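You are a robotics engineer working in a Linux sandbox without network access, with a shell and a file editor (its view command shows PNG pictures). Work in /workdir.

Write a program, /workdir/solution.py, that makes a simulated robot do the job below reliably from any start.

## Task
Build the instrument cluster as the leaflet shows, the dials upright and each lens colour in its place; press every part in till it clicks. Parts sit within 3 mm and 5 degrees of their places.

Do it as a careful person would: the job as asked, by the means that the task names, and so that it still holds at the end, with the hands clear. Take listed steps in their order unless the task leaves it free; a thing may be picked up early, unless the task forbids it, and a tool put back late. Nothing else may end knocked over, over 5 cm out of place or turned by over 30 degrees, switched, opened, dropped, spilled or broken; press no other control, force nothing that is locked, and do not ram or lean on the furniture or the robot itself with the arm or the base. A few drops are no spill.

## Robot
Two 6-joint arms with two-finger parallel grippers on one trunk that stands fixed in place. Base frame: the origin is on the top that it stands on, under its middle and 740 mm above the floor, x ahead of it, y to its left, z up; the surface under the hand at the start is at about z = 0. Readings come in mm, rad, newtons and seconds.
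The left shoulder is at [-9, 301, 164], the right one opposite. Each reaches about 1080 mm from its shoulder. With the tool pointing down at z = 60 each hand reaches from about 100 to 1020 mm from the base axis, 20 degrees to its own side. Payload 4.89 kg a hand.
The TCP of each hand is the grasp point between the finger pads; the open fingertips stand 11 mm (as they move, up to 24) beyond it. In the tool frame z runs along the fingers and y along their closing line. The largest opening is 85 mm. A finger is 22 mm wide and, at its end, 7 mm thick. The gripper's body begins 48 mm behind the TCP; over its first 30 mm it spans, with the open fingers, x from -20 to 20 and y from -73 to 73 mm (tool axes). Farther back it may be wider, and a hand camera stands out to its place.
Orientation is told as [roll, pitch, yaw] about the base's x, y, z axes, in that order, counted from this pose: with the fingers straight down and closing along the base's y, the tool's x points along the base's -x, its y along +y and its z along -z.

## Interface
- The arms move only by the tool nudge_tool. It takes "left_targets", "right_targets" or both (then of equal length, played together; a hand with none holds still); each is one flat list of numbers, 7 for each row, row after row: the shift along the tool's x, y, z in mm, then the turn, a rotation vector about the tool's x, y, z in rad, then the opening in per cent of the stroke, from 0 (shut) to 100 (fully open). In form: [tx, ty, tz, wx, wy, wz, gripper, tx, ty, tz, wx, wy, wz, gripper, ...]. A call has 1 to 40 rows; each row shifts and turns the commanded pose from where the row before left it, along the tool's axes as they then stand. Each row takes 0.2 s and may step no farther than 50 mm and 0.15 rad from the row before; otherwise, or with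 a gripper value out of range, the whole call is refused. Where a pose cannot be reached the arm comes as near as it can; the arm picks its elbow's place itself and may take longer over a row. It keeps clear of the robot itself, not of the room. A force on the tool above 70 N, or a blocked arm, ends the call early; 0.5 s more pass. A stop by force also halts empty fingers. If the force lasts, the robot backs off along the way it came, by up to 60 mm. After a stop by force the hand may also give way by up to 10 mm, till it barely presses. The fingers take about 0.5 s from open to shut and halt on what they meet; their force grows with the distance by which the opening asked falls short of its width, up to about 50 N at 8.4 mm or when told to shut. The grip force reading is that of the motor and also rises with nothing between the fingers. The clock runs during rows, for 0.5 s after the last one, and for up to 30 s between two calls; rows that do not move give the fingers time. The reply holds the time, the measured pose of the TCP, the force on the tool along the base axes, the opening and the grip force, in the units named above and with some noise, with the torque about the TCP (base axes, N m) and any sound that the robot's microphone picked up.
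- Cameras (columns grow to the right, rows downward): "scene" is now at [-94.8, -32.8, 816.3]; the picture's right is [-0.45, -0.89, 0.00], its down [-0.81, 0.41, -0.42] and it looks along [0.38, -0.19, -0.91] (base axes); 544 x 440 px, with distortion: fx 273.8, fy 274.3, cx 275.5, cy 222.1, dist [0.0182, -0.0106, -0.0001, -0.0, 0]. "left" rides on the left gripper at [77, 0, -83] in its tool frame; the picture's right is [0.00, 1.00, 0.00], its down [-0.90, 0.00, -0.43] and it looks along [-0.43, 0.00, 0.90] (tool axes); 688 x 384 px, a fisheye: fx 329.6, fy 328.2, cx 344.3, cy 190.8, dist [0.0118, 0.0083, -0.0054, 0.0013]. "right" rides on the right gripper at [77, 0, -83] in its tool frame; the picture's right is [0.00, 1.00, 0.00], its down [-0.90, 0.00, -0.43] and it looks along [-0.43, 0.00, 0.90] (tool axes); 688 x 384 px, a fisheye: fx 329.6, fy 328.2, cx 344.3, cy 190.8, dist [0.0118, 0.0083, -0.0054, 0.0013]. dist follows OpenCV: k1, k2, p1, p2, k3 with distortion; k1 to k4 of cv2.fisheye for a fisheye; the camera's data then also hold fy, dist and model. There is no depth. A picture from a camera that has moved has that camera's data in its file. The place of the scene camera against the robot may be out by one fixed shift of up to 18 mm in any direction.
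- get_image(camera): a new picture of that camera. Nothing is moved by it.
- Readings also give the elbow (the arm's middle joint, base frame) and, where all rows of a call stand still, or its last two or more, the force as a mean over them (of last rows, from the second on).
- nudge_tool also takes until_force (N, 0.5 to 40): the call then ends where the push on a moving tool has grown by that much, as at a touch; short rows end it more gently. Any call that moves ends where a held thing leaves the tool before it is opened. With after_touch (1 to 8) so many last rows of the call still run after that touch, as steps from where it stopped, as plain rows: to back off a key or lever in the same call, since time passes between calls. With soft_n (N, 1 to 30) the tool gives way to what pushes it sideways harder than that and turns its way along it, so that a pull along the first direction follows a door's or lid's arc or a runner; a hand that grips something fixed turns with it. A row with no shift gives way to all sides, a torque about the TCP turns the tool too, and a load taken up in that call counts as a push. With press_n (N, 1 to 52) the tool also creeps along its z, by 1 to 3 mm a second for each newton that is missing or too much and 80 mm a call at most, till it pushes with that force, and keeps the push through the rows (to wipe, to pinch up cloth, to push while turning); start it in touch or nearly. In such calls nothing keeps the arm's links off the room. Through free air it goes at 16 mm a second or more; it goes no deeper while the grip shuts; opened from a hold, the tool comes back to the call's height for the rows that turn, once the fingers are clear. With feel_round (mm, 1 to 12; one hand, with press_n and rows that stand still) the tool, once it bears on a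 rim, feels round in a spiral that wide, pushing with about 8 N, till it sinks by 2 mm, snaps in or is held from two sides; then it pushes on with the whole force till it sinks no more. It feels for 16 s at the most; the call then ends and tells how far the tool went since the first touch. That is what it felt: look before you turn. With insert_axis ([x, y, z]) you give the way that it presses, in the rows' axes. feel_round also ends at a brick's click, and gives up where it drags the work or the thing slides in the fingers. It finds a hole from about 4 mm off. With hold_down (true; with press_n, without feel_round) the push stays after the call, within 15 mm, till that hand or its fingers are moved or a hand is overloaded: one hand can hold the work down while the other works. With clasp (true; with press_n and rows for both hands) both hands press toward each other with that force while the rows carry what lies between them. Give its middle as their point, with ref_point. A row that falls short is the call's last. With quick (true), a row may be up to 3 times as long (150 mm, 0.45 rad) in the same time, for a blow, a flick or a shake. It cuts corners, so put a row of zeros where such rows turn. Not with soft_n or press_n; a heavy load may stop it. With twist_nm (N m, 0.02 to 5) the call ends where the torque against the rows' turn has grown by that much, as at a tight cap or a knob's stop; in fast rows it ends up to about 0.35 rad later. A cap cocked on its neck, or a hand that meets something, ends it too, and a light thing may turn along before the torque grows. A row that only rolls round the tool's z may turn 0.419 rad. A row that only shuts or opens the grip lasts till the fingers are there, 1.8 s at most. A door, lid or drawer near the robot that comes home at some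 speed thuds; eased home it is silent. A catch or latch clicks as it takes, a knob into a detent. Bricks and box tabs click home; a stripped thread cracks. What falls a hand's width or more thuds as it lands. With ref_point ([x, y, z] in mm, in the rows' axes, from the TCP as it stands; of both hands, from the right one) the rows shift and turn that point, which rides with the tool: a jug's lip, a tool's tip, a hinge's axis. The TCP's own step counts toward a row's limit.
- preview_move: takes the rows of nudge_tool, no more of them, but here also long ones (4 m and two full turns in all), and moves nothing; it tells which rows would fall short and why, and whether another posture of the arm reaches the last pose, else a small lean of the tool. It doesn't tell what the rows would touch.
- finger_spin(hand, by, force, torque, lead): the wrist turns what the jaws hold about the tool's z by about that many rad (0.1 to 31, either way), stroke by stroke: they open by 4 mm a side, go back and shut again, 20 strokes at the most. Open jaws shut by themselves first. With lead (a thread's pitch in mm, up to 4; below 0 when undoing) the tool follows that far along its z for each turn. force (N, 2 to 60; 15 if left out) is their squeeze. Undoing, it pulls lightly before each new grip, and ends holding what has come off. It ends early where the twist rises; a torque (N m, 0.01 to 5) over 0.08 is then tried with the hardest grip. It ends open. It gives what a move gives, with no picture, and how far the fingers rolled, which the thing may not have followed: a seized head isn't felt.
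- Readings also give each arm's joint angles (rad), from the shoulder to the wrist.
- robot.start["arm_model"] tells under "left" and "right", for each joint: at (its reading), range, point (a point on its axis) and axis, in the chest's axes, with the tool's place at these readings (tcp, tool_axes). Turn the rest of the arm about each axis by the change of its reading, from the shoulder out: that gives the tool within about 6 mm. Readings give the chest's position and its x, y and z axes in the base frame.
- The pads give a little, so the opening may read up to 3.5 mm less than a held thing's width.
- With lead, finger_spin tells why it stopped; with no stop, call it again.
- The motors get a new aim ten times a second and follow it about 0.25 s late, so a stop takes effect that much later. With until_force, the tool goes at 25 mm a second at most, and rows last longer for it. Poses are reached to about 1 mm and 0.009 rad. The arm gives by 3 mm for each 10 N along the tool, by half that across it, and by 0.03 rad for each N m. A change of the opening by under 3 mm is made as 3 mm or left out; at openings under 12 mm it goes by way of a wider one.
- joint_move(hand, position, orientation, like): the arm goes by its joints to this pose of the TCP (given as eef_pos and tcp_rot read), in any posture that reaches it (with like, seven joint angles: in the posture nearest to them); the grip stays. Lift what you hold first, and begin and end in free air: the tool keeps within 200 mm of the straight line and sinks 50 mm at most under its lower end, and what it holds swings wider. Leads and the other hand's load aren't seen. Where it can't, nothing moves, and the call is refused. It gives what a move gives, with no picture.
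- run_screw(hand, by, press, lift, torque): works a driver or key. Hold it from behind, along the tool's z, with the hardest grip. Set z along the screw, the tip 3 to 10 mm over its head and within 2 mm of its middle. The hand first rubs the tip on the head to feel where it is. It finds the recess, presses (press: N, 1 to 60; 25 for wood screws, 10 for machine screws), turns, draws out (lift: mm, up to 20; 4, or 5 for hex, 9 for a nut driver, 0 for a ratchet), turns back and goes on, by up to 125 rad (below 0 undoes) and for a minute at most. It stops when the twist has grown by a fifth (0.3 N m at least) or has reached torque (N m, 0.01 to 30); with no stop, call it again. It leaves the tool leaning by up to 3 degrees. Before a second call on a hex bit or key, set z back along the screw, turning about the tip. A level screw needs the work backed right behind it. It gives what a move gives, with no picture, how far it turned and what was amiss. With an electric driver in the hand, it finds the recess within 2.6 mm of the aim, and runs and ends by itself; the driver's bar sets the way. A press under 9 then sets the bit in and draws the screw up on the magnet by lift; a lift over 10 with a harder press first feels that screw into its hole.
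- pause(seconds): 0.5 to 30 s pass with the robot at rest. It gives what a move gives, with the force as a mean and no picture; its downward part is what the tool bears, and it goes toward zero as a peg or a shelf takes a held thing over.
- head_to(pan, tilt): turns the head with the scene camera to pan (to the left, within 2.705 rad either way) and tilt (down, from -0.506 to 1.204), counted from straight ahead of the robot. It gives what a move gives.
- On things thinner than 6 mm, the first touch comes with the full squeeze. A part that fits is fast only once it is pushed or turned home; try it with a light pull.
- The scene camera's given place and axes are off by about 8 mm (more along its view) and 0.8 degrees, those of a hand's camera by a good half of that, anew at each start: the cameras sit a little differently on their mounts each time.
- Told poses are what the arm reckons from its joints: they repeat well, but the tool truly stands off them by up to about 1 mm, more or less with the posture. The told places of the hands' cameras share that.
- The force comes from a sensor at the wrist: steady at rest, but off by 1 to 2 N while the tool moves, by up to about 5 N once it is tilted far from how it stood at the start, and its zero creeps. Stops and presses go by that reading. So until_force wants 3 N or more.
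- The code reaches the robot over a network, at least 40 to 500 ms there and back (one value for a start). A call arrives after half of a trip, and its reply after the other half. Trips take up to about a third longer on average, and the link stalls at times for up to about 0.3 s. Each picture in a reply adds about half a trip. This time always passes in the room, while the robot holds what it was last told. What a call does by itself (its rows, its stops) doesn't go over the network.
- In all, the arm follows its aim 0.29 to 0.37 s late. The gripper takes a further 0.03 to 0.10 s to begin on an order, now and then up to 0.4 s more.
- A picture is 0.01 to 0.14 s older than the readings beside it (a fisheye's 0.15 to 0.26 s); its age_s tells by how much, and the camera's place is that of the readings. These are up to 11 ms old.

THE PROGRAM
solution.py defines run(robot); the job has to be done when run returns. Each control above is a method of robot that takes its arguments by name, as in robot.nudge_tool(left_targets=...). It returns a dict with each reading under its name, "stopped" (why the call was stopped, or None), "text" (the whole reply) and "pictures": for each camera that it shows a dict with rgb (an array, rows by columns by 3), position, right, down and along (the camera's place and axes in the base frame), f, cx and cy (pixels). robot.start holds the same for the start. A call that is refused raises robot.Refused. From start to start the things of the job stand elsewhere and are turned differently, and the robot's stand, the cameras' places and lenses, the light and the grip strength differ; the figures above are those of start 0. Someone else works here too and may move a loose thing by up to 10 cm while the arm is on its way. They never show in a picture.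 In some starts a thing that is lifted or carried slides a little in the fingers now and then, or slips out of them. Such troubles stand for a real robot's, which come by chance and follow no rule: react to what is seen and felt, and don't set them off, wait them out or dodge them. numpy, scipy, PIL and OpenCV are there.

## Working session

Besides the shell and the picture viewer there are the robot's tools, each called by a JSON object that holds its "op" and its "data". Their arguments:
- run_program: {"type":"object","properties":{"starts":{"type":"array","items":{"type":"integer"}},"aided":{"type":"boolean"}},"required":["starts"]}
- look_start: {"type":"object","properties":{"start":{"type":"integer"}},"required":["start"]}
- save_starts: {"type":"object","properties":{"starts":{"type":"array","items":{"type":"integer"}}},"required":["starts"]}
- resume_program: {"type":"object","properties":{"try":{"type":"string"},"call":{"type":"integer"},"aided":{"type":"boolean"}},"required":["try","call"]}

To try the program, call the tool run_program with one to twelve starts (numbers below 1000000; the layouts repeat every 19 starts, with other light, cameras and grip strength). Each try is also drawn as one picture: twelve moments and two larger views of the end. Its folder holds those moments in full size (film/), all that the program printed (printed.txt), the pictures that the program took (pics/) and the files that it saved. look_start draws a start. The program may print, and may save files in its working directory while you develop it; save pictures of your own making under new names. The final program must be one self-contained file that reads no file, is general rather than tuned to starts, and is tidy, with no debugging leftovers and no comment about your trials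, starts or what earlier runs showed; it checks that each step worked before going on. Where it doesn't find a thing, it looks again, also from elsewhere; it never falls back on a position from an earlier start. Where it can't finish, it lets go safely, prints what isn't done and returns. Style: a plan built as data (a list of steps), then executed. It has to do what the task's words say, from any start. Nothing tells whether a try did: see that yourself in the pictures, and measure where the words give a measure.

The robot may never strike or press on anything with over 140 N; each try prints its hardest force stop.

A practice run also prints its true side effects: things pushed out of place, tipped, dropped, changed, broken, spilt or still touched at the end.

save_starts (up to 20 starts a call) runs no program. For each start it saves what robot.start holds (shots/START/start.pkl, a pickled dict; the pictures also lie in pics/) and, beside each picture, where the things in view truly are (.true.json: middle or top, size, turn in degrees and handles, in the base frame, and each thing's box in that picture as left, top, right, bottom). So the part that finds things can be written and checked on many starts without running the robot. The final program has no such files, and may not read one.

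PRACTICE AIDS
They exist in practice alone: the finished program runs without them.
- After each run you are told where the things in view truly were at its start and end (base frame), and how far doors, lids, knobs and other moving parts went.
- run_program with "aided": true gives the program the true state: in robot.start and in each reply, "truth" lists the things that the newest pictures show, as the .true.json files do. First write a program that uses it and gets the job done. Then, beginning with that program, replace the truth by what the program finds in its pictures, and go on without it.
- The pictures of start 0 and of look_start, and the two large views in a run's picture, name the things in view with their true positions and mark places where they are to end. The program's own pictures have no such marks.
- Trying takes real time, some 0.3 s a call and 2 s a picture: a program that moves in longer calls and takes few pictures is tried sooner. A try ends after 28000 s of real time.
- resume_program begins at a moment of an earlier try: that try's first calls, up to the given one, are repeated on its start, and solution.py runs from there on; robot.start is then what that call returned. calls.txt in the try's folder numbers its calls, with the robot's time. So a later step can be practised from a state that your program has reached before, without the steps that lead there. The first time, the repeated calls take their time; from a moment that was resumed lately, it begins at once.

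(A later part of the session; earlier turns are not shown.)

```bash
cd /workdir && ls src dev && wc -l src/*.py && cat src/a_geometry.py src/b_arm.py
```

```text
dev:
base0.py
base1.py
build.sh
cal4.pkl
cal7.pkl
d1.py
d2.py
d3.py
d4.py
d5.py
data.py
det.pkl
e1.py
lay.py
lg.sh
m1.py
m2.py
m3.py
m4.py
m5.py
m6.py
map_c.pkl
map_d.pkl
p1.py
p10.py
p11.py
p12.py
p2.py
p3.py
p4.py
p5.py
p6.py
p7.py
p8.py
p9.py
prog.py
q1.py
q10.py
q11.py
q2.py
q3.py
q4.py
q5.py
q6.py
q7.py
q8.py
q9.py
resume.sh
sheet.py
sv.py
t_close.py
t_log.py
t_map.py
t_prep.py
t_survey.py
tools.py

src:
a_geometry.py
b_arm.py
c_view.py
d_parts.py
e_find.py
f_bench.py
g_plan.py
h_work.py
   83 src/a_geometry.py
  195 src/b_arm.py
  111 src/c_view.py
  262 src/d_parts.py
  152 src/e_find.py
   85 src/f_bench.py
  127 src/g_plan.py
  202 src/h_work.py
 1217 total
"""Build the instrument cluster with the right arm, guided by its hand camera and its wrist force."""
import copy
import functools
import itertools
from dataclasses import dataclass, field

import cv2
import numpy as np
from scipy import ndimage
from scipy.optimize import least_squares
from scipy.spatial.distance import cdist
from scipy.spatial.transform import Rotation

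# ---------------------------------------------------------------------------------------------
# Poses: 4 x 4 matrices in the base frame, in mm and rad
# ---------------------------------------------------------------------------------------------

UP = np.array([0.0, 0.0, 1.0])
FINGERS_DOWN = np.diag([-1.0, 1.0, -1.0])


class Trouble(Exception):
    """Something did not go as it should; the message says what."""


def wrap(angle):
    return (angle + np.pi) % (2 * np.pi) - np.pi


def heading(angle):
    return np.array([np.cos(angle), np.sin(angle), 0.0])


def about_z(angle):
    c, s = np.cos(angle), np.sin(angle)
    return np.array([[c, -s, 0.0], [s, c, 0.0], [0.0, 0.0, 1.0]])


def about_y(angle):
    c, s = np.cos(angle), np.sin(angle)
    return np.array([[c, 0.0, s], [0.0, 1.0, 0.0], [-s, 0.0, c]])


def attitude(yaw, lean=0.0):
    """Tool axes with the closing line level and the wrist leaning toward the heading yaw."""
    return about_z(yaw) @ about_y(lean) @ FINGERS_DOWN


def pose(place, axes=np.eye(3)):
    result = np.eye(4)
    result[:3, :3], result[:3, 3] = axes, place
    return result


def inverse(frame):
    return pose(-frame[:3, :3].T @ frame[:3, 3], frame[:3, :3].T)


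def carry(frame, points):
    """Points given in a frame, told in that frame's parent."""
    return np.asarray(points, float) @ frame[:3, :3].T + frame[:3, 3]


def shifted(frame, by):
    return pose(frame[:3, 3] + by, frame[:3, :3])


def turn_between(first, second):
    """Rotation vector from one pose to another, in the axes of the first."""
    return Rotation.from_matrix(first[:3, :3].T @ second[:3, :3]).as_rotvec()


def turned(frame, rotation_vector):
    return pose(frame[:3, 3], frame[:3, :3] @ Rotation.from_rotvec(rotation_vector).as_matrix())


def between(first, second, step, turn):
    """Poses along the straight way, without the first, at most step and turn apart."""
    shift, rotation = second[:3, 3] - first[:3, 3], turn_between(first, second)
    count = int(max(1, np.ceil(np.linalg.norm(shift) / step), np.ceil(np.linalg.norm(rotation) / turn)))
    return [shifted(turned(first, rotation * k / count), shift * k / count) for k in range(1, count + 1)]


# ---------------------------------------------------------------------------------------------
# The arm
# ---------------------------------------------------------------------------------------------

STROKE, PAD_WIDTH, SPIN_LIMIT = 85.0, 22.0, 2.92
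UPPER_ARM, FOREARM, SIDE_OFFSET, WRIST_LINK, WRIST_TO_TCP = 425.0, 392.0, 134.0, 100.0, 242.0


def fingertip(opening):
    """How far the fingertips stand beyond the TCP."""
    return float(np.interp(opening, [12, 25, 42, 59, 72, 85], [24.1, 23.9, 22.3, 19.3, 15.7, 11.0]))


def balls(start, end, radius, spacing=20.0):
    """A capsule as rows of (x, y, z, radius)."""
    count = int(np.linalg.norm(np.subtract(end, start)) / spacing) + 2
    return np.column_stack([np.linspace(start, end, count), np.full(count, radius)])


@functools.lru_cache
def gripper_shape(opening):
    """Balls that fill the gripper and its camera, in the tool frame."""
    tip, half = fingertip(opening), opening / 2
    shape = [balls([0, 0, -105], [0, 0, -130], 42), balls([0, -22, -80], [0, 22, -80], 18, 12),
             balls([45, -14, -92], [45, 14, -92], 16), balls([82, -14, -100], [82, 14, -100], 18)]
    for side in (-1, 1):
        for x in (-10, -5, 0, 5, 10):
            shape.append(balls([x, side * (half + 1), tip - 1], [x, side * (half + 6), tip - 1], 1, 3))
        for x in (-7.5, -2.5, 2.5, 7.5):
            shape.append(balls([x, side * (half + 3.5), tip - 3.5], [x, side * (half + 3.5), tip - 38], 3.5, 5))
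        for x in (-4, 4):
            shape.append(balls([x, side * (half + 7.5), tip - 14], [x, side * (half + 10), tip - 38], 3.5, 5))
        knuckle, crank = [side * (half + 25.5), tip - 51], [side * (55 + 0.17 * half), -64 - 0.54 * half]
        for x in (-8, 8):
            shape.append(balls([x, side * (half + 8), tip - 44], [x, *knuckle], 6.5, 7))
            shape.append(balls([x, *knuckle], [x, *crank], 7, 9))
            shape.append(balls([x, *crank], [x, side * 30, -84], 8, 12))
        for x in (-14, 0, 14):
            shape.append(balls([x, side * (half + 7.5), tip - 45], [x, side * 13, -77], 6, 7))
    return np.vstack(shape)


def placed(frame, shape):
    return np.column_stack([carry(frame, shape[:, :3]), shape[:, 3]])


def gap(first, second):
    """The least room between two sets of balls."""
    return (cdist(first[:, :3], second[:, :3]) - first[:, 3:] - second[:, 3]).min()


HEAD_POST = np.vstack([balls([0, 0, -10], [0, 0, 20], 54), balls([0, 0, 20], [0, 0, 90], 38),
                       balls([0, 0, 100], [-40, 0, 800], 26)]
                      + [balls([-40, y, 102], [64, y, 102], 15, 12) for y in (-18, 0, 18)])


class Linkage:
    """The right arm's links. A posture is (pan, reach of the wrist, TCP height, pitch, roll, spin)."""

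    def __init__(self, start):
        first_joint = start["arm_model"]["right"]["point"][0]
        self.shoulder = np.array(start["chest position"]) + np.array(first_joint) @ np.array(start["chest axes"])

    def posture(self, tool):
        along = tool[:3, 2]
        wrist = tool[:3, 3] - WRIST_TO_TCP * along - self.shoulder
        reach = np.sqrt(max(wrist[0] ** 2 + wrist[1] ** 2 - SIDE_OFFSET ** 2, 0.0))
        pan = np.arctan2(wrist[1], wrist[0]) - np.arctan2(SIDE_OFFSET, reach)
        ahead, aside = heading(pan), heading(pan + np.pi / 2)
        pitch = np.arctan2(along @ ahead, -along[2])
        link = ahead * np.cos(pitch) + UP * np.sin(pitch)
        spin = np.arctan2(link @ tool[:3, 1], -link @ tool[:3, 0])
        return np.array([pan, reach, tool[2, 3], pitch, np.arcsin(along @ aside), spin])

    def tool(self, posture):
        pan, reach, height, pitch, roll, spin = posture
        ahead, aside = heading(pan), heading(pan + np.pi / 2)
        link = ahead * np.cos(pitch) + UP * np.sin(pitch)
        along = (ahead * np.sin(pitch) - UP * np.cos(pitch)) * np.cos(roll) + aside * np.sin(roll)
        across = np.cross(link, along)
        axes = np.column_stack([across * np.sin(spin) - link * np.cos(spin),
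                                across * np.cos(spin) + link * np.sin(spin), along])
        place = self.shoulder + reach * ahead + SIDE_OFFSET * aside + WRIST_TO_TCP * along
        return pose([place[0], place[1], height], axes)

    def joints(self, tool):
        """Elbow, end of the forearm and the wrist's two bends, and the direction of the shoulder's axis."""
        pan, _, _, pitch, _, _ = self.posture(tool)
        ahead, aside = heading(pan), heading(pan + np.pi / 2)
        wrist = tool[:3, 3] - WRIST_TO_TCP * tool[:3, 2]
        middle = wrist - WRIST_LINK * (ahead * np.cos(pitch) + UP * np.sin(pitch))
        out, rise = (middle - self.shoulder) @ ahead, middle[2] - self.shoulder[2]
        span = max(np.hypot(out, rise), 50.0)
        bend = np.arccos(min(1.0, (UPPER_ARM ** 2 + span ** 2 - FOREARM ** 2) / (2 * UPPER_ARM * span)))
        lift = np.arctan2(rise, out) + bend
        elbow = self.shoulder + UPPER_ARM * (ahead * np.cos(lift) + UP * np.sin(lift))
        return elbow, middle - SIDE_OFFSET * aside, middle, wrist, aside

    def links(self, tool):
        """Balls for base and upper arm, and balls for forearm and wrist, at this pose of the tool."""
        elbow, first, middle, wrist, aside = self.joints(tool)
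        foot = self.shoulder * [1, 1, 0]
        inner = [balls(foot, foot + 10 * UP, 76), balls(foot, self.shoulder + 20 * UP, 62),
                 balls(self.shoulder, self.shoulder + 158 * aside, 62),
                 balls(self.shoulder + 138 * aside, elbow + 138 * aside, 52)]
        outer = [balls(first, elbow, 50, 30), balls(first - 8 * aside, middle, 50), balls(middle, wrist, 50),
                 balls(wrist - 20 * tool[:3, 2], wrist + 100 * tool[:3, 2], 46)]
        return np.vstack(inner), np.vstack(outer)

    def room(self, tool, shape):
        """The room that arm and hand leave to the robot itself; below 0 where the arm cannot stand so."""
        _, first, _, wrist, _ = self.joints(tool)
        first_out, wrist_out = (np.linalg.norm(joint - np.minimum(self.shoulder, [np.inf, np.inf, joint[2]]))
                                for joint in (first, wrist))
        limits = min(3 * (first_out - 149), 3 * (wrist_out - 201), 200 * (SPIN_LIMIT - abs(self.posture(tool)[5])))
        if limits < 0:
            return limits
        (inner, outer), hand = self.links(tool), placed(tool, shape)
        return min(limits, gap(inner, hand), 2 * gap(HEAD_POST, np.vstack([outer, hand])) - 8)

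    def swing(self, first, second):
        """Poses of a swing round the arm's own base, on which no joint winds up."""
        a, b = self.posture(first), self.posture(second)
        count = int(np.ceil(np.max(np.abs(b - a) / [0.09, 35, 35, 0.1, 0.1, 0.12]))) or 1
        return [self.tool(a + (b - a) * k / count) for k in range(1, count)] + [second]


class Hand:
    """One arm with its gripper. Rows count from the commanded pose, so that is tracked as aim."""

    def __init__(self, robot, side):
        self.robot, self.side, self.clicks = robot, side, 0
        self.read(robot.start)
        self.aim, self.opening = self.pose, min(self.width, STROKE)

    def read(self, reply):
        axes = Rotation.from_euler("xyz", reply[self.side + "_tcp_rot"]).as_matrix() @ FINGERS_DOWN
        self.pose = pose(reply[self.side + "_eef_pos"], axes)
        self.force = np.array(reply[self.side + "_wrist_force"], float)
        self.width = reply[self.side + "_grip_width"]
        self.stopped = reply["stopped"]
        self.clicks += "snap" in reply["text"]

    def rows(self, poses):
        rows = []
        for last, here in zip([self.aim] + poses, poses):
            shift = last[:3, :3].T @ (here[:3, 3] - last[:3, 3])
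            rows += [*shift, *turn_between(last, here), 100 * self.opening / STROKE]
        return {self.side + "_targets": [float(value) for value in rows]}

    def move(self, *goals, opening=None, step=45.0, rest=0, **options):
        """Go through the goals on straight ways; tell whether that ran to its end."""
        if opening is not None:
            self.opening = float(np.clip(opening, 0, STROKE))
        poses = [self.aim]
        for goal in goals:
            poses += between(poses[-1], goal, step, 0.14)
        poses = poses[1:] + [poses[-1]] * rest
        for first in range(0, len(poses), 40):
            part = poses[first:first + 40]
            self.read(self.robot.nudge_tool(**self.rows(part), **options))
            self.track(part[-1], lost=bool(self.stopped) or "press_n" in options)
            if self.stopped:
                return False
        return True

    def settle(self, goal, point):
        """Work off the arm's play until the point, given in the tool frame, stands where the goal puts it."""
        for _ in range(6):
            turn = turn_between(self.pose, goal)
            miss = carry(goal, point) - carry(self.pose, point)
            if np.hypot(*miss[:2]) < 0.4 and np.linalg.norm(turn) < 0.012:
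                return
            self.move(shifted(turned(self.aim, 0.6 * turn), 0.7 * miss), rest=1)

    def track(self, aim, lost):
        """Keep the believed aim within the arm's play of the measured pose, less what it gives."""
        along = self.pose[:3, 2]
        load = self.force if np.linalg.norm(self.force) > 4 else np.zeros(3)
        free = shifted(self.pose, -0.15 * (load + along * (along @ load)))
        shift, rotation = aim[:3, 3] - free[:3, 3], turn_between(free, aim)
        play = 0.0 if lost else 1.0
        self.aim = shifted(turned(free, np.clip(rotation, -0.012 * play, 0.012 * play)),
                           np.clip(shift, -1.2 * play, 1.2 * play))

    def can_go(self, goals):
        """Ask the robot whether the arm gets through the goals without meeting itself."""
        keep = np.unique(np.linspace(0, len(goals) - 1, 40).round().astype(int))
        try:
            reply = self.robot.preview_move(**self.rows([goals[k] for k in keep]))
        except self.robot.Refused:
            return False
        return "every row is in reach" in reply["text"]
```

```bash
cd /workdir && cat src/c_view.py src/d_parts.py
```

```text
# ---------------------------------------------------------------------------------------------
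# Pictures of the hand camera
# ---------------------------------------------------------------------------------------------

@dataclass
class Camera:
    """What all pictures share: the mount (a shift and a turn in the camera's axes) and the bench's tint."""
    mount: np.ndarray = None
    tints: list = field(default_factory=list)


class View:
    """A fisheye picture as three channels, all zero on the bench: lighter, cooler and greener."""

    def __init__(self, picture, tool, camera, robot_shape):
        self.focal = np.array([picture["f"], picture["fy"]])
        self.centre = np.array([picture["cx"], picture["cy"]])
        self.lens = np.r_[np.asarray(picture["dist"])[::-1], 1.0]
        axes = np.column_stack([picture["right"], picture["down"], picture["along"]])
        self.told = pose(tool[:3, 3], Rotation.from_matrix(axes).as_matrix())
        self.camera = camera
        if camera.mount is None:
            camera.mount = np.r_[carry(inverse(self.told), picture["position"]), 0, 0, 0]
        rgb = cv2.GaussianBlur(np.asarray(picture["rgb"], np.float32), (0, 0), 0.6) + 6
        red, green, blue = np.moveaxis(np.log(rgb), -1, 0)
        self.channels = np.dstack([np.log(rgb.mean(-1)), blue - red, green - (red + blue) / 2])
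        self.clear = self.unhidden(robot_shape)
        self.channels -= self.bench_colour().astype(np.float32)

    def bench_colour(self):
        """The bench is the commonest colour round the parts; its tint is pooled over the first pictures."""
        colours, clear = self.flatten(Grid((0, -550), (480, 100), 5.0), 0.0)
        colours = colours[clear]
        if len(self.camera.tints) < 7:
            self.camera.tints.append(np.median(colours[:, 1:], 0))
        tint = np.median(self.camera.tints, 0)
        alike = np.linalg.norm(colours[:, 1:] - tint, axis=1) < 0.12
        return np.r_[np.median(colours[alike, 0] if alike.sum() > 50 else self.channels[..., 0]), tint]

    @property
    def frame(self):
        return self.told @ turned(pose(self.camera.mount[:3]), self.camera.mount[3:])

    @property
    def place(self):
        return carry(self.told, self.camera.mount[:3])

    def project(self, points):
        local = carry(inverse(self.frame), points)
        aside = np.hypot(local[..., 0], local[..., 1]) + 1e-9
        angle = np.arctan2(aside, local[..., 2])
        return local[..., :2] * (angle * np.polyval(self.lens, angle ** 2) / aside)[..., None] * self.focal + self.centre

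    def unhidden(self, robot_shape):
        """Mask of the pixels that show neither the robot nor the lens's black corners."""
        rows, columns = self.channels.shape[:2]
        pixels = np.stack(np.meshgrid(np.arange(1.5, columns, 4), np.arange(1.5, rows, 4)), -1)
        plane = (pixels - self.centre) / self.focal
        bent = np.linalg.norm(plane, axis=-1, keepdims=True)
        angle = bent / np.polyval(self.lens, bent ** 2)
        rays = np.concatenate([plane * np.sin(angle) / bent, np.cos(angle)], -1)
        centres = carry(inverse(self.frame), robot_shape[:, :3])
        distance = np.linalg.norm(centres, axis=1)
        seen = distance > robot_shape[:, 3] + 25
        limit = np.sqrt(distance[seen] ** 2 - (robot_shape[seen, 3] + 2.5) ** 2)
        clear = (rays @ centres[seen].T < limit).all(-1) & (angle[..., 0] < 1.0)
        return cv2.resize(clear.astype(np.uint8), (columns, rows), interpolation=cv2.INTER_NEAREST)

    def without(self, part):
        """The same picture with a known part masked out."""
        view = copy.copy(self)
        view.clear = self.clear.copy()
        for height in np.linspace(0, part.kind.height, 6):
            corners = carry(part.frame, np.insert(part.kind.outline, 2, height, 1))
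            edges = np.linspace(corners, np.roll(corners, -1, 0), 8, axis=1).reshape(-1, 3)
            cv2.fillPoly(view.clear, [np.int32(self.project(edges).round())], 0)
        return view

    def sample(self, pixels):
        """Colours at the pixels, and whether each shows the room."""
        pixels = pixels.astype(np.float32)
        return (cv2.remap(self.channels, pixels, None, cv2.INTER_LINEAR, borderMode=cv2.BORDER_REPLICATE),
                cv2.remap(self.clear, pixels, None, cv2.INTER_NEAREST) > 0)

    def flatten(self, grid, height):
        """The picture as seen from straight above, true for what lies at this height."""
        return self.sample(self.project(grid.points(height)))


@dataclass
class Grid:
    """A raster on the bench: rows run along x, columns along y."""
    low: tuple
    high: tuple
    cell: float

    @classmethod
    def around(cls, place, half, cell):
        return cls((place[0] - half, place[1] - half), (place[0] + half, place[1] + half), cell)

    def points(self, height=0.0):
        x, y = np.meshgrid(*(np.arange(a, b + 1e-6, self.cell) for a, b in zip(self.low, self.high)), indexing="ij")
        return np.stack([x, y, np.full_like(x, height, float)], -1)

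    def place(self, index):
        return np.array(self.low) + np.asarray(index) * self.cell

    def index(self, places):
        return np.rint((np.asarray(places)[..., :2] - self.low) / self.cell).astype(int)


# ---------------------------------------------------------------------------------------------
# The parts: how they look, what room they take and how they can be held. A part's frame has its
# origin under its middle. Its x points to the glass of a lying bulb, to twelve o'clock on a dial,
# and to the far side of housing and cover; u, v and w are a point's place in that frame.
# ---------------------------------------------------------------------------------------------

def ramp(value, none, full):
    return np.clip((value - none) / (full - none), 0.0, 1.0)


def shade(name, channels):
    """How well each pixel fits a named shade: from 0 to 1, or on an open scale for the comparatives."""
    light, cool, green = np.moveaxis(channels, -1, 0)
    shades = {
        "bench": lambda: ramp(np.hypot(cool, 1.5 * green), 0.24, 0.14),
        "wood": lambda: shade("bench", channels) * ramp(light, 0.0, 0.2),
        "grey": lambda: ramp(cool, 0.08, 0.18) * ramp(cool, 0.85, 0.7) * ramp(np.abs(green), 0.2, 0.13),
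        "white": lambda: shade("grey", channels) * ramp(light, 0.0, 0.25),
        "dark": lambda: ramp(cool, 0.08, 0.18) * ramp(np.abs(green), 0.2, 0.13) * ramp(light, 0.35, 0.1),
        "steel blue": lambda: ramp(cool, 0.55, 0.7),
        "orange": lambda: ramp(cool, -0.25, -0.45) * ramp(green, -0.25, -0.12) * ramp(light, -0.6, -0.35),
        "red": lambda: ramp(green, -0.18, -0.32) * ramp(cool, 0.1, -0.1),
        "green": lambda: ramp(green, 0.3, 0.45),
        "blue": lambda: ramp(cool, 0.9, 1.15),
        "cooler": lambda: cool,
        "warmer": lambda: -np.exp(cool),
        "greener": lambda: green,
        "redder": lambda: -np.exp(green + cool / 2),
        "lighter": lambda: 0.3 * light,
        "darker": lambda: -0.3 * np.exp(light),
        "paler": lambda: cool + 0.3 * light,
    }
    return 1 - shade(name[4:], channels) if name.startswith("not ") else shades[name]()


@dataclass
class Rim:
    """An edge that shows in pictures: inside it, the shade named as contrast is stronger."""
    places: np.ndarray
    normals: np.ndarray
    profile: list
    contrast: str

    def outline(self, eye):
        """The points of the profile, (outward, height), that stand out farthest for an eye in the part's frame."""
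        out, height = np.array(self.profile, float).T
        ahead = ((self.places - eye[:2]) * self.normals).sum(1)[:, None] + out
        best = np.argmax(np.arctan2(ahead, eye[2] - height), 1)
        return np.column_stack([self.places + self.normals * out[best, None], height[best]])


def circle(count):
    angles = np.arange(count) * 2 * np.pi / count
    return np.column_stack([np.cos(angles), np.sin(angles)])


def round_rim(middle, profile, contrast, count=36, hole=False):
    sign = -1 if hole else 1
    return Rim(np.tile(middle, (count, 1)), sign * circle(count), [(sign * r, z) for r, z in profile], contrast)


def straight_rim(corners, profile, contrast, spacing=6.0):
    """A rim along corners that run anticlockwise."""
    places, normals = [], []
    for a, b in zip(np.array(corners[:-1], float), np.array(corners[1:], float)):
        length = np.linalg.norm(b - a)
        count, margin = max(3, int(length / spacing)), min(3.0, 0.25 * length) / length
        places.append(a + np.linspace(margin, 1 - margin, count)[:, None] * (b - a))
        normals.append(np.tile([b[1] - a[1], a[0] - b[0]], (count, 1)) / length)
    return Rim(np.vstack(places), np.vstack(normals), profile, contrast)


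def box(u, v, near, far, half):
    """Signed distance from a rectangle that is symmetric in v."""
    along, across = np.maximum(near - u, u - far), np.abs(v) - half
    return np.where((along > 0) & (across > 0), np.hypot(along, across), np.maximum(along, across))


def band(distance, low, high):
    return (distance >= low) & (distance <= high)


def ring(low, high):
    return lambda u, v: band(np.hypot(u, v), low, high)


def prisms(w, *layers):
    """Distance from upright bodies, each given as (distance from its outline, height)."""
    return np.min([np.hypot(np.maximum(outline, 0), np.maximum(w - top, 0)) for outline, top in layers], 0)


@dataclass(eq=False)
class Grip:
    """The tool's pose in the part's frame. A grip that does not fit serves only to move the part."""
    hold: np.ndarray
    width: float
    lean: float
    fits: bool
    edge: bool = False


def grips(middle, width, tip, yaws, leans, fits=False, edge=False, rise=5.0):
    """Grips about a point of the part, with the pads' lowest corners at the height tip.

    Leaning pads end higher than that at the point itself, by rise at the most. With edge, the
    point lies near a side of the pads, which leaves more room on that side."""
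    found = []
    for yaw, lean in itertools.product(yaws, leans):
        axes, low_side = attitude(yaw, lean), -1 if lean < 0 else 1
        most = rise / np.tan(abs(lean) + 1e-9)
        aheads = [3.5 - 3 * abs(lean), PAD_WIDTH - 3.5] if edge else [min(PAD_WIDTH / 2 * np.cos(lean), most)]
        for ahead in (ahead for ahead in aheads if ahead <= most):
            corner = np.r_[middle, tip] + low_side * ahead * heading(yaw)
            hold = pose(corner - axes @ [-low_side * PAD_WIDTH / 2, 0, fingertip(width)], axes)
            found.append(Grip(hold, width, lean, fits, edge))
    return found


@dataclass(eq=False)
class Kind:
    """Patches (shade, region) find a part in a picture flattened at level; rims then place it exactly."""
    name: str
    height: float
    outline: np.ndarray
    solid: callable
    patches: list
    rims: list
    level: float
    cell: float = 1.5
    turns: int = 1
    strictness: float = 1.0
    needle: float = None
    grips: list = field(default_factory=list)
    upright: np.ndarray = field(default_factory=lambda: np.eye(4))

    def radius(self):
        return np.linalg.norm(self.outline, axis=1).max()

    def shape(self):
        """Small balls round the part's sides and under it."""
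        corners = np.vstack([self.outline, self.outline[:1]])
        return np.vstack([balls([*a * scale, w], [*b * scale, w], 0.5, 12) for a, b in zip(corners, corners[1:])
                          for scale, w in ((1, 0), (1, self.height), (0.6, 0))])


ANY_YAW = np.radians(np.arange(-180, 180, 15))
ENDWISE, CROSSWISE = np.array([0, np.pi]), np.array([-np.pi / 2, np.pi / 2])
LEANS = (0, 0.15, -0.15, 0.3, -0.3, 0.45, -0.45, 0.6, -0.6, 0.8)
FINE_LEANS = LEANS + (0.07, -0.07, 0.23, -0.23, 0.38, -0.38)
SOCKETS = [(-31.0, 32.0 * k) for k in (2, 1, 0, -1, -2)]
LEFT_WELL, RIGHT_WELL = (16.0, 35.0), (16.0, -42.0)
WEB = (16.0, -6.35)
CASE = [(54, -57), (54, 57), (30.5, 79.8), (-39, 83.8), (-52, 74), (-52, -74), (-39, -83.8), (30.5, -79.8), (54, -57)]
TAPER = 0.0575


def case(u, v):
    """Signed distance from the outline that housing and cover share."""
    return np.max([((u - a[0]) * (b[1] - a[1]) - (v - a[1]) * (b[0] - a[0])) / np.hypot(b[0] - a[0], b[1] - a[1])
                   for a, b in zip(CASE, CASE[1:])], 0)


def to_sockets(u, v):
    return np.min([np.hypot(u - a, v - b) for a, b in SOCKETS], 0)


def to_windows(u, v):
    return np.minimum(np.hypot(u - LEFT_WELL[0], v - LEFT_WELL[1]) - 26, np.hypot(u - RIGHT_WELL[0], v - RIGHT_WELL[1]) - 21)


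def lens_kind(colour, contrast):
    return Kind(colour + " lens", 16, 11 * circle(12), lambda u, v, w: prisms(w, (np.hypot(u, v) - 11, 16)),
                [(colour, ring(0, 9)), ("not " + colour, ring(17, 20)), ("not " + colour, ring(14, 17))],
                [round_rim((0, 0), [(11, 5.5), (11, 12), (9.5, 15)], contrast)], level=12,
                grips=grips((0, 0), 22, 6.5, ANY_YAW, LEANS[:5], fits=True) + grips((0, 0), 22, 2.5, ANY_YAW, LEANS[3:])
                + grips((0, 0), 22, 8, ANY_YAW, FINE_LEANS, edge=True))


def dial_kind(name, radius, needle):
    beside_key = (ENDWISE[:, None] + np.radians(np.arange(-50, 51, 12.5))).ravel()
    return Kind(name, 26, (radius + 1) * circle(20),
                lambda u, v, w: prisms(w, (np.hypot(u, v) - radius, 26), (box(u, v, 0, radius + 4, 4), 22)),
                [("white", ring(0, radius - 6)), ("white", ring(radius - 5, radius - 2)),
                 ("not white", ring(radius + 1.5, radius + 4))],
                [round_rim((0, 0), [(radius + 0.4, 25.3)], "paler", 48)], level=26, needle=needle,
                grips=grips((0, 0), 2 * radius, 14, beside_key, LEANS[:3], fits=True)
                + grips((0, 0), 2 * radius, 8, beside_key, LEANS) + grips((0, 0), 2 * radius, 17, beside_key, LEANS))


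def bezel_kind(name, radius):
    return Kind(name, 14, radius * circle(20), lambda u, v, w: prisms(w, (np.hypot(u, v) - radius, 14)),
                [("grey", ring(radius - 4.5, radius - 1)), ("not grey", ring(radius + 2, radius + 5)),
                 ("not white", ring(0, radius - 15))],
                [round_rim((0, 0), [(radius + 0.1, 11.5)], "cooler", 48)], level=13,
                grips=grips((0, 0), 2 * radius, 7, ANY_YAW, LEANS[:3], fits=True) + grips((0, 0), 2 * radius, 2.5, ANY_YAW, LEANS[3:]))


def bulb_kind():
    """A bulb lies on its side, so it is taken with the hand leaning far over its glass."""
    def plan(u, v):
        return np.minimum(box(u, v, -5, 12, 6), box(u, v, -12, 0, 4.4))

    def flank(first, last, radius):
        profile = [(radius * a, 6 + radius * b) for a, b in circle(24)]
        return [straight_rim(line, profile, "cooler", 1.5) for line in ([(first, 0), (last, 0)], [(last, 0), (first, 0)])]

    low = functools.partial(grips, rise=2.0)
    collar = straight_rim([(-1, -3), (-1, 3)], [(0, 11.8)], "cooler", 1.0)
    pin_end = straight_rim([(-12, 2.5), (-12, -2.5)], [(0, 3), (0, 9)], "cooler", 1.0)
    return Kind("bulb", 12, np.array([(12, -6), (12, 6), (-12, 6), (-12, -6)], float),
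                lambda u, v, w: np.hypot(np.maximum(np.abs(u) - 12, 0), np.maximum(np.hypot(v, w - 6) - 6, 0)),
                [("white", lambda u, v: box(u, v, 0, 10, 4.5) <= 0), ("grey", lambda u, v: box(u, v, -10.5, 0, 3) <= 0),
                 ("not grey", lambda u, v: band(plan(u, v), 2.5, 5))],
                flank(-3, 12, 6) + flank(-12, -5, 3.9) + [collar, pin_end], level=6, cell=1.2, turns=16,
                grips=low((4.2, 0), 12, 1.2, [0], [1.05], fits=True)
                + low((0, 0), 24, 1.5, CROSSWISE, LEANS) + low((0, 0), 24, 1.5, CROSSWISE, FINE_LEANS, edge=True)
                + low((5, 0), 12, 1.5, ENDWISE, LEANS) + low((8, 0), 12, 1.5, ENDWISE, FINE_LEANS, edge=True)
                + low((2, 0), 12, 1.5, ENDWISE, FINE_LEANS, edge=True),
                upright=pose([6, 0, 12], about_y(-np.pi / 2)))


BULB = bulb_kind()
SPEEDOMETER = dial_kind("speedometer", 27.5, needle=np.radians(125))
FUEL_GAUGE = dial_kind("fuel gauge", 22.5, needle=np.radians(65.5))
LARGE_BEZEL, SMALL_BEZEL = bezel_kind("large bezel", 29), bezel_kind("small bezel", 24)
ORANGE_LENS, GREEN_LENS = lens_kind("orange", "warmer"), lens_kind("green", "greener")
BLUE_LENS, RED_LENS = lens_kind("blue", "cooler"), lens_kind("red", "redder")
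COVER = Kind(
    "cover", 40, np.array(CASE[:-1], float),
    lambda u, v, w: prisms(w, (np.maximum(case(u, v), -to_windows(u, v)), 25.5), (box(u, v, 46, 55, 60), 40)),
    [("dark", lambda u, v: (case(u, v) < -4) & (to_windows(u, v) > 3) & (to_sockets(u, v) > 11) & (u > -42)),
     ("not dark", lambda u, v: to_windows(u, v) < -5), ("not dark", lambda u, v: band(case(u, v), 12, 18)),
     ("dark", lambda u, v: band(to_windows(u, v), 2, 7))],
    [round_rim(LEFT_WELL, [(25.7, 24.5)], "cooler", hole=True),
     round_rim(RIGHT_WELL, [(20.7, 24.5)], "cooler", hole=True),
     straight_rim(CASE[1:], [(0, 0), (0, 24.5)], "cooler")], level=25, cell=4.0, turns=72, strictness=0.5,
    grips=grips(WEB, 35.5, 20.5, ENDWISE, [0], fits=True) + grips(WEB, 35.5, 14, ENDWISE, LEANS)
    + grips((-29.8, 35), 44.4, 14, CROSSWISE, LEANS) + grips((-27, -42), 50.1, 14, CROSSWISE, LEANS)
    + grips((18, 69.5), 22, 14, ENDWISE - TAPER, LEANS) + grips((17.6, -70.2), 20.7, 14, ENDWISE + TAPER, LEANS))
HOUSING = Kind(
    "housing", 27, np.array([(54, -58), (54, 58), (42, 69), (42, 102), (-42, 102), (-42, 82), (-52, 74),
                             (-52, -74), (-42, -82), (-42, -102), (42, -102), (42, -69)], float),
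    lambda u, v, w: prisms(w, (box(u, v, -42, 42, 102), 10), (np.hypot(np.abs(u) - 34.3, np.abs(v) - 94.5) - 4, 14),
                           (np.maximum(case(u, v), -7 - case(u, v)), 22), (np.abs(case(u, v) + 5) - 2, 26),
                           (case(u, v), 16), (to_sockets(u, v) - 8, 27), (np.abs(to_windows(u, v) - 3.8) - 1.5, 23.5)),
    [("white", lambda u, v: (case(u, v) < -4) & (to_sockets(u, v) > 12)), ("not white", lambda u, v: to_sockets(u, v) < 7),
     ("not white", lambda u, v: band(case(u, v), 6, 12)), ("steel blue", lambda u, v: (np.abs(u) < 26) & band(np.abs(v), 90, 99))],
    [straight_rim(side, [(0.5, 9.2), (0.5, 21.7), (-4, 26)], "cooler") for side in (CASE[:2], CASE[4:6])]
    + [round_rim(middle, [(7.85, 15.6), (7.85, 26.7)], "darker", 16) for middle in SOCKETS]
    + [straight_rim([(42 * s, 86 * s), (42 * s, 102 * s), (-42 * s, 102 * s), (-42 * s, 86 * s)], [(-0.3, 0), (-0.3, 9.2)], "cooler")
       for s in (1, -1)], level=22, cell=3.0, turns=72)
RACK = Kind(
    "rack", 16, np.array([(11, -100), (11, 100), (-11, 100), (-11, -100)], float),
    lambda u, v, w: prisms(w, (box(u, v, -11, 11, 100), 16)),
    [("wood", lambda u, v: box(u, v, -10, 10, 95) <= 0), ("not wood", lambda u, v: band(box(u, v, -11, 11, 95), 2, 8))],
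    [straight_rim([(11 * s, -88 * s), (11 * s, 88 * s)], [(0, 15)], "lighter") for s in (1, -1)]
    + [round_rim((0, 0), [(4.8, 15)], "lighter", 16, hole=True)], level=15, cell=2.0, turns=72)
LOOSE_KINDS = [COVER, SPEEDOMETER, FUEL_GAUGE, LARGE_BEZEL, SMALL_BEZEL, ORANGE_LENS, GREEN_LENS, BLUE_LENS, RED_LENS, BULB]
```

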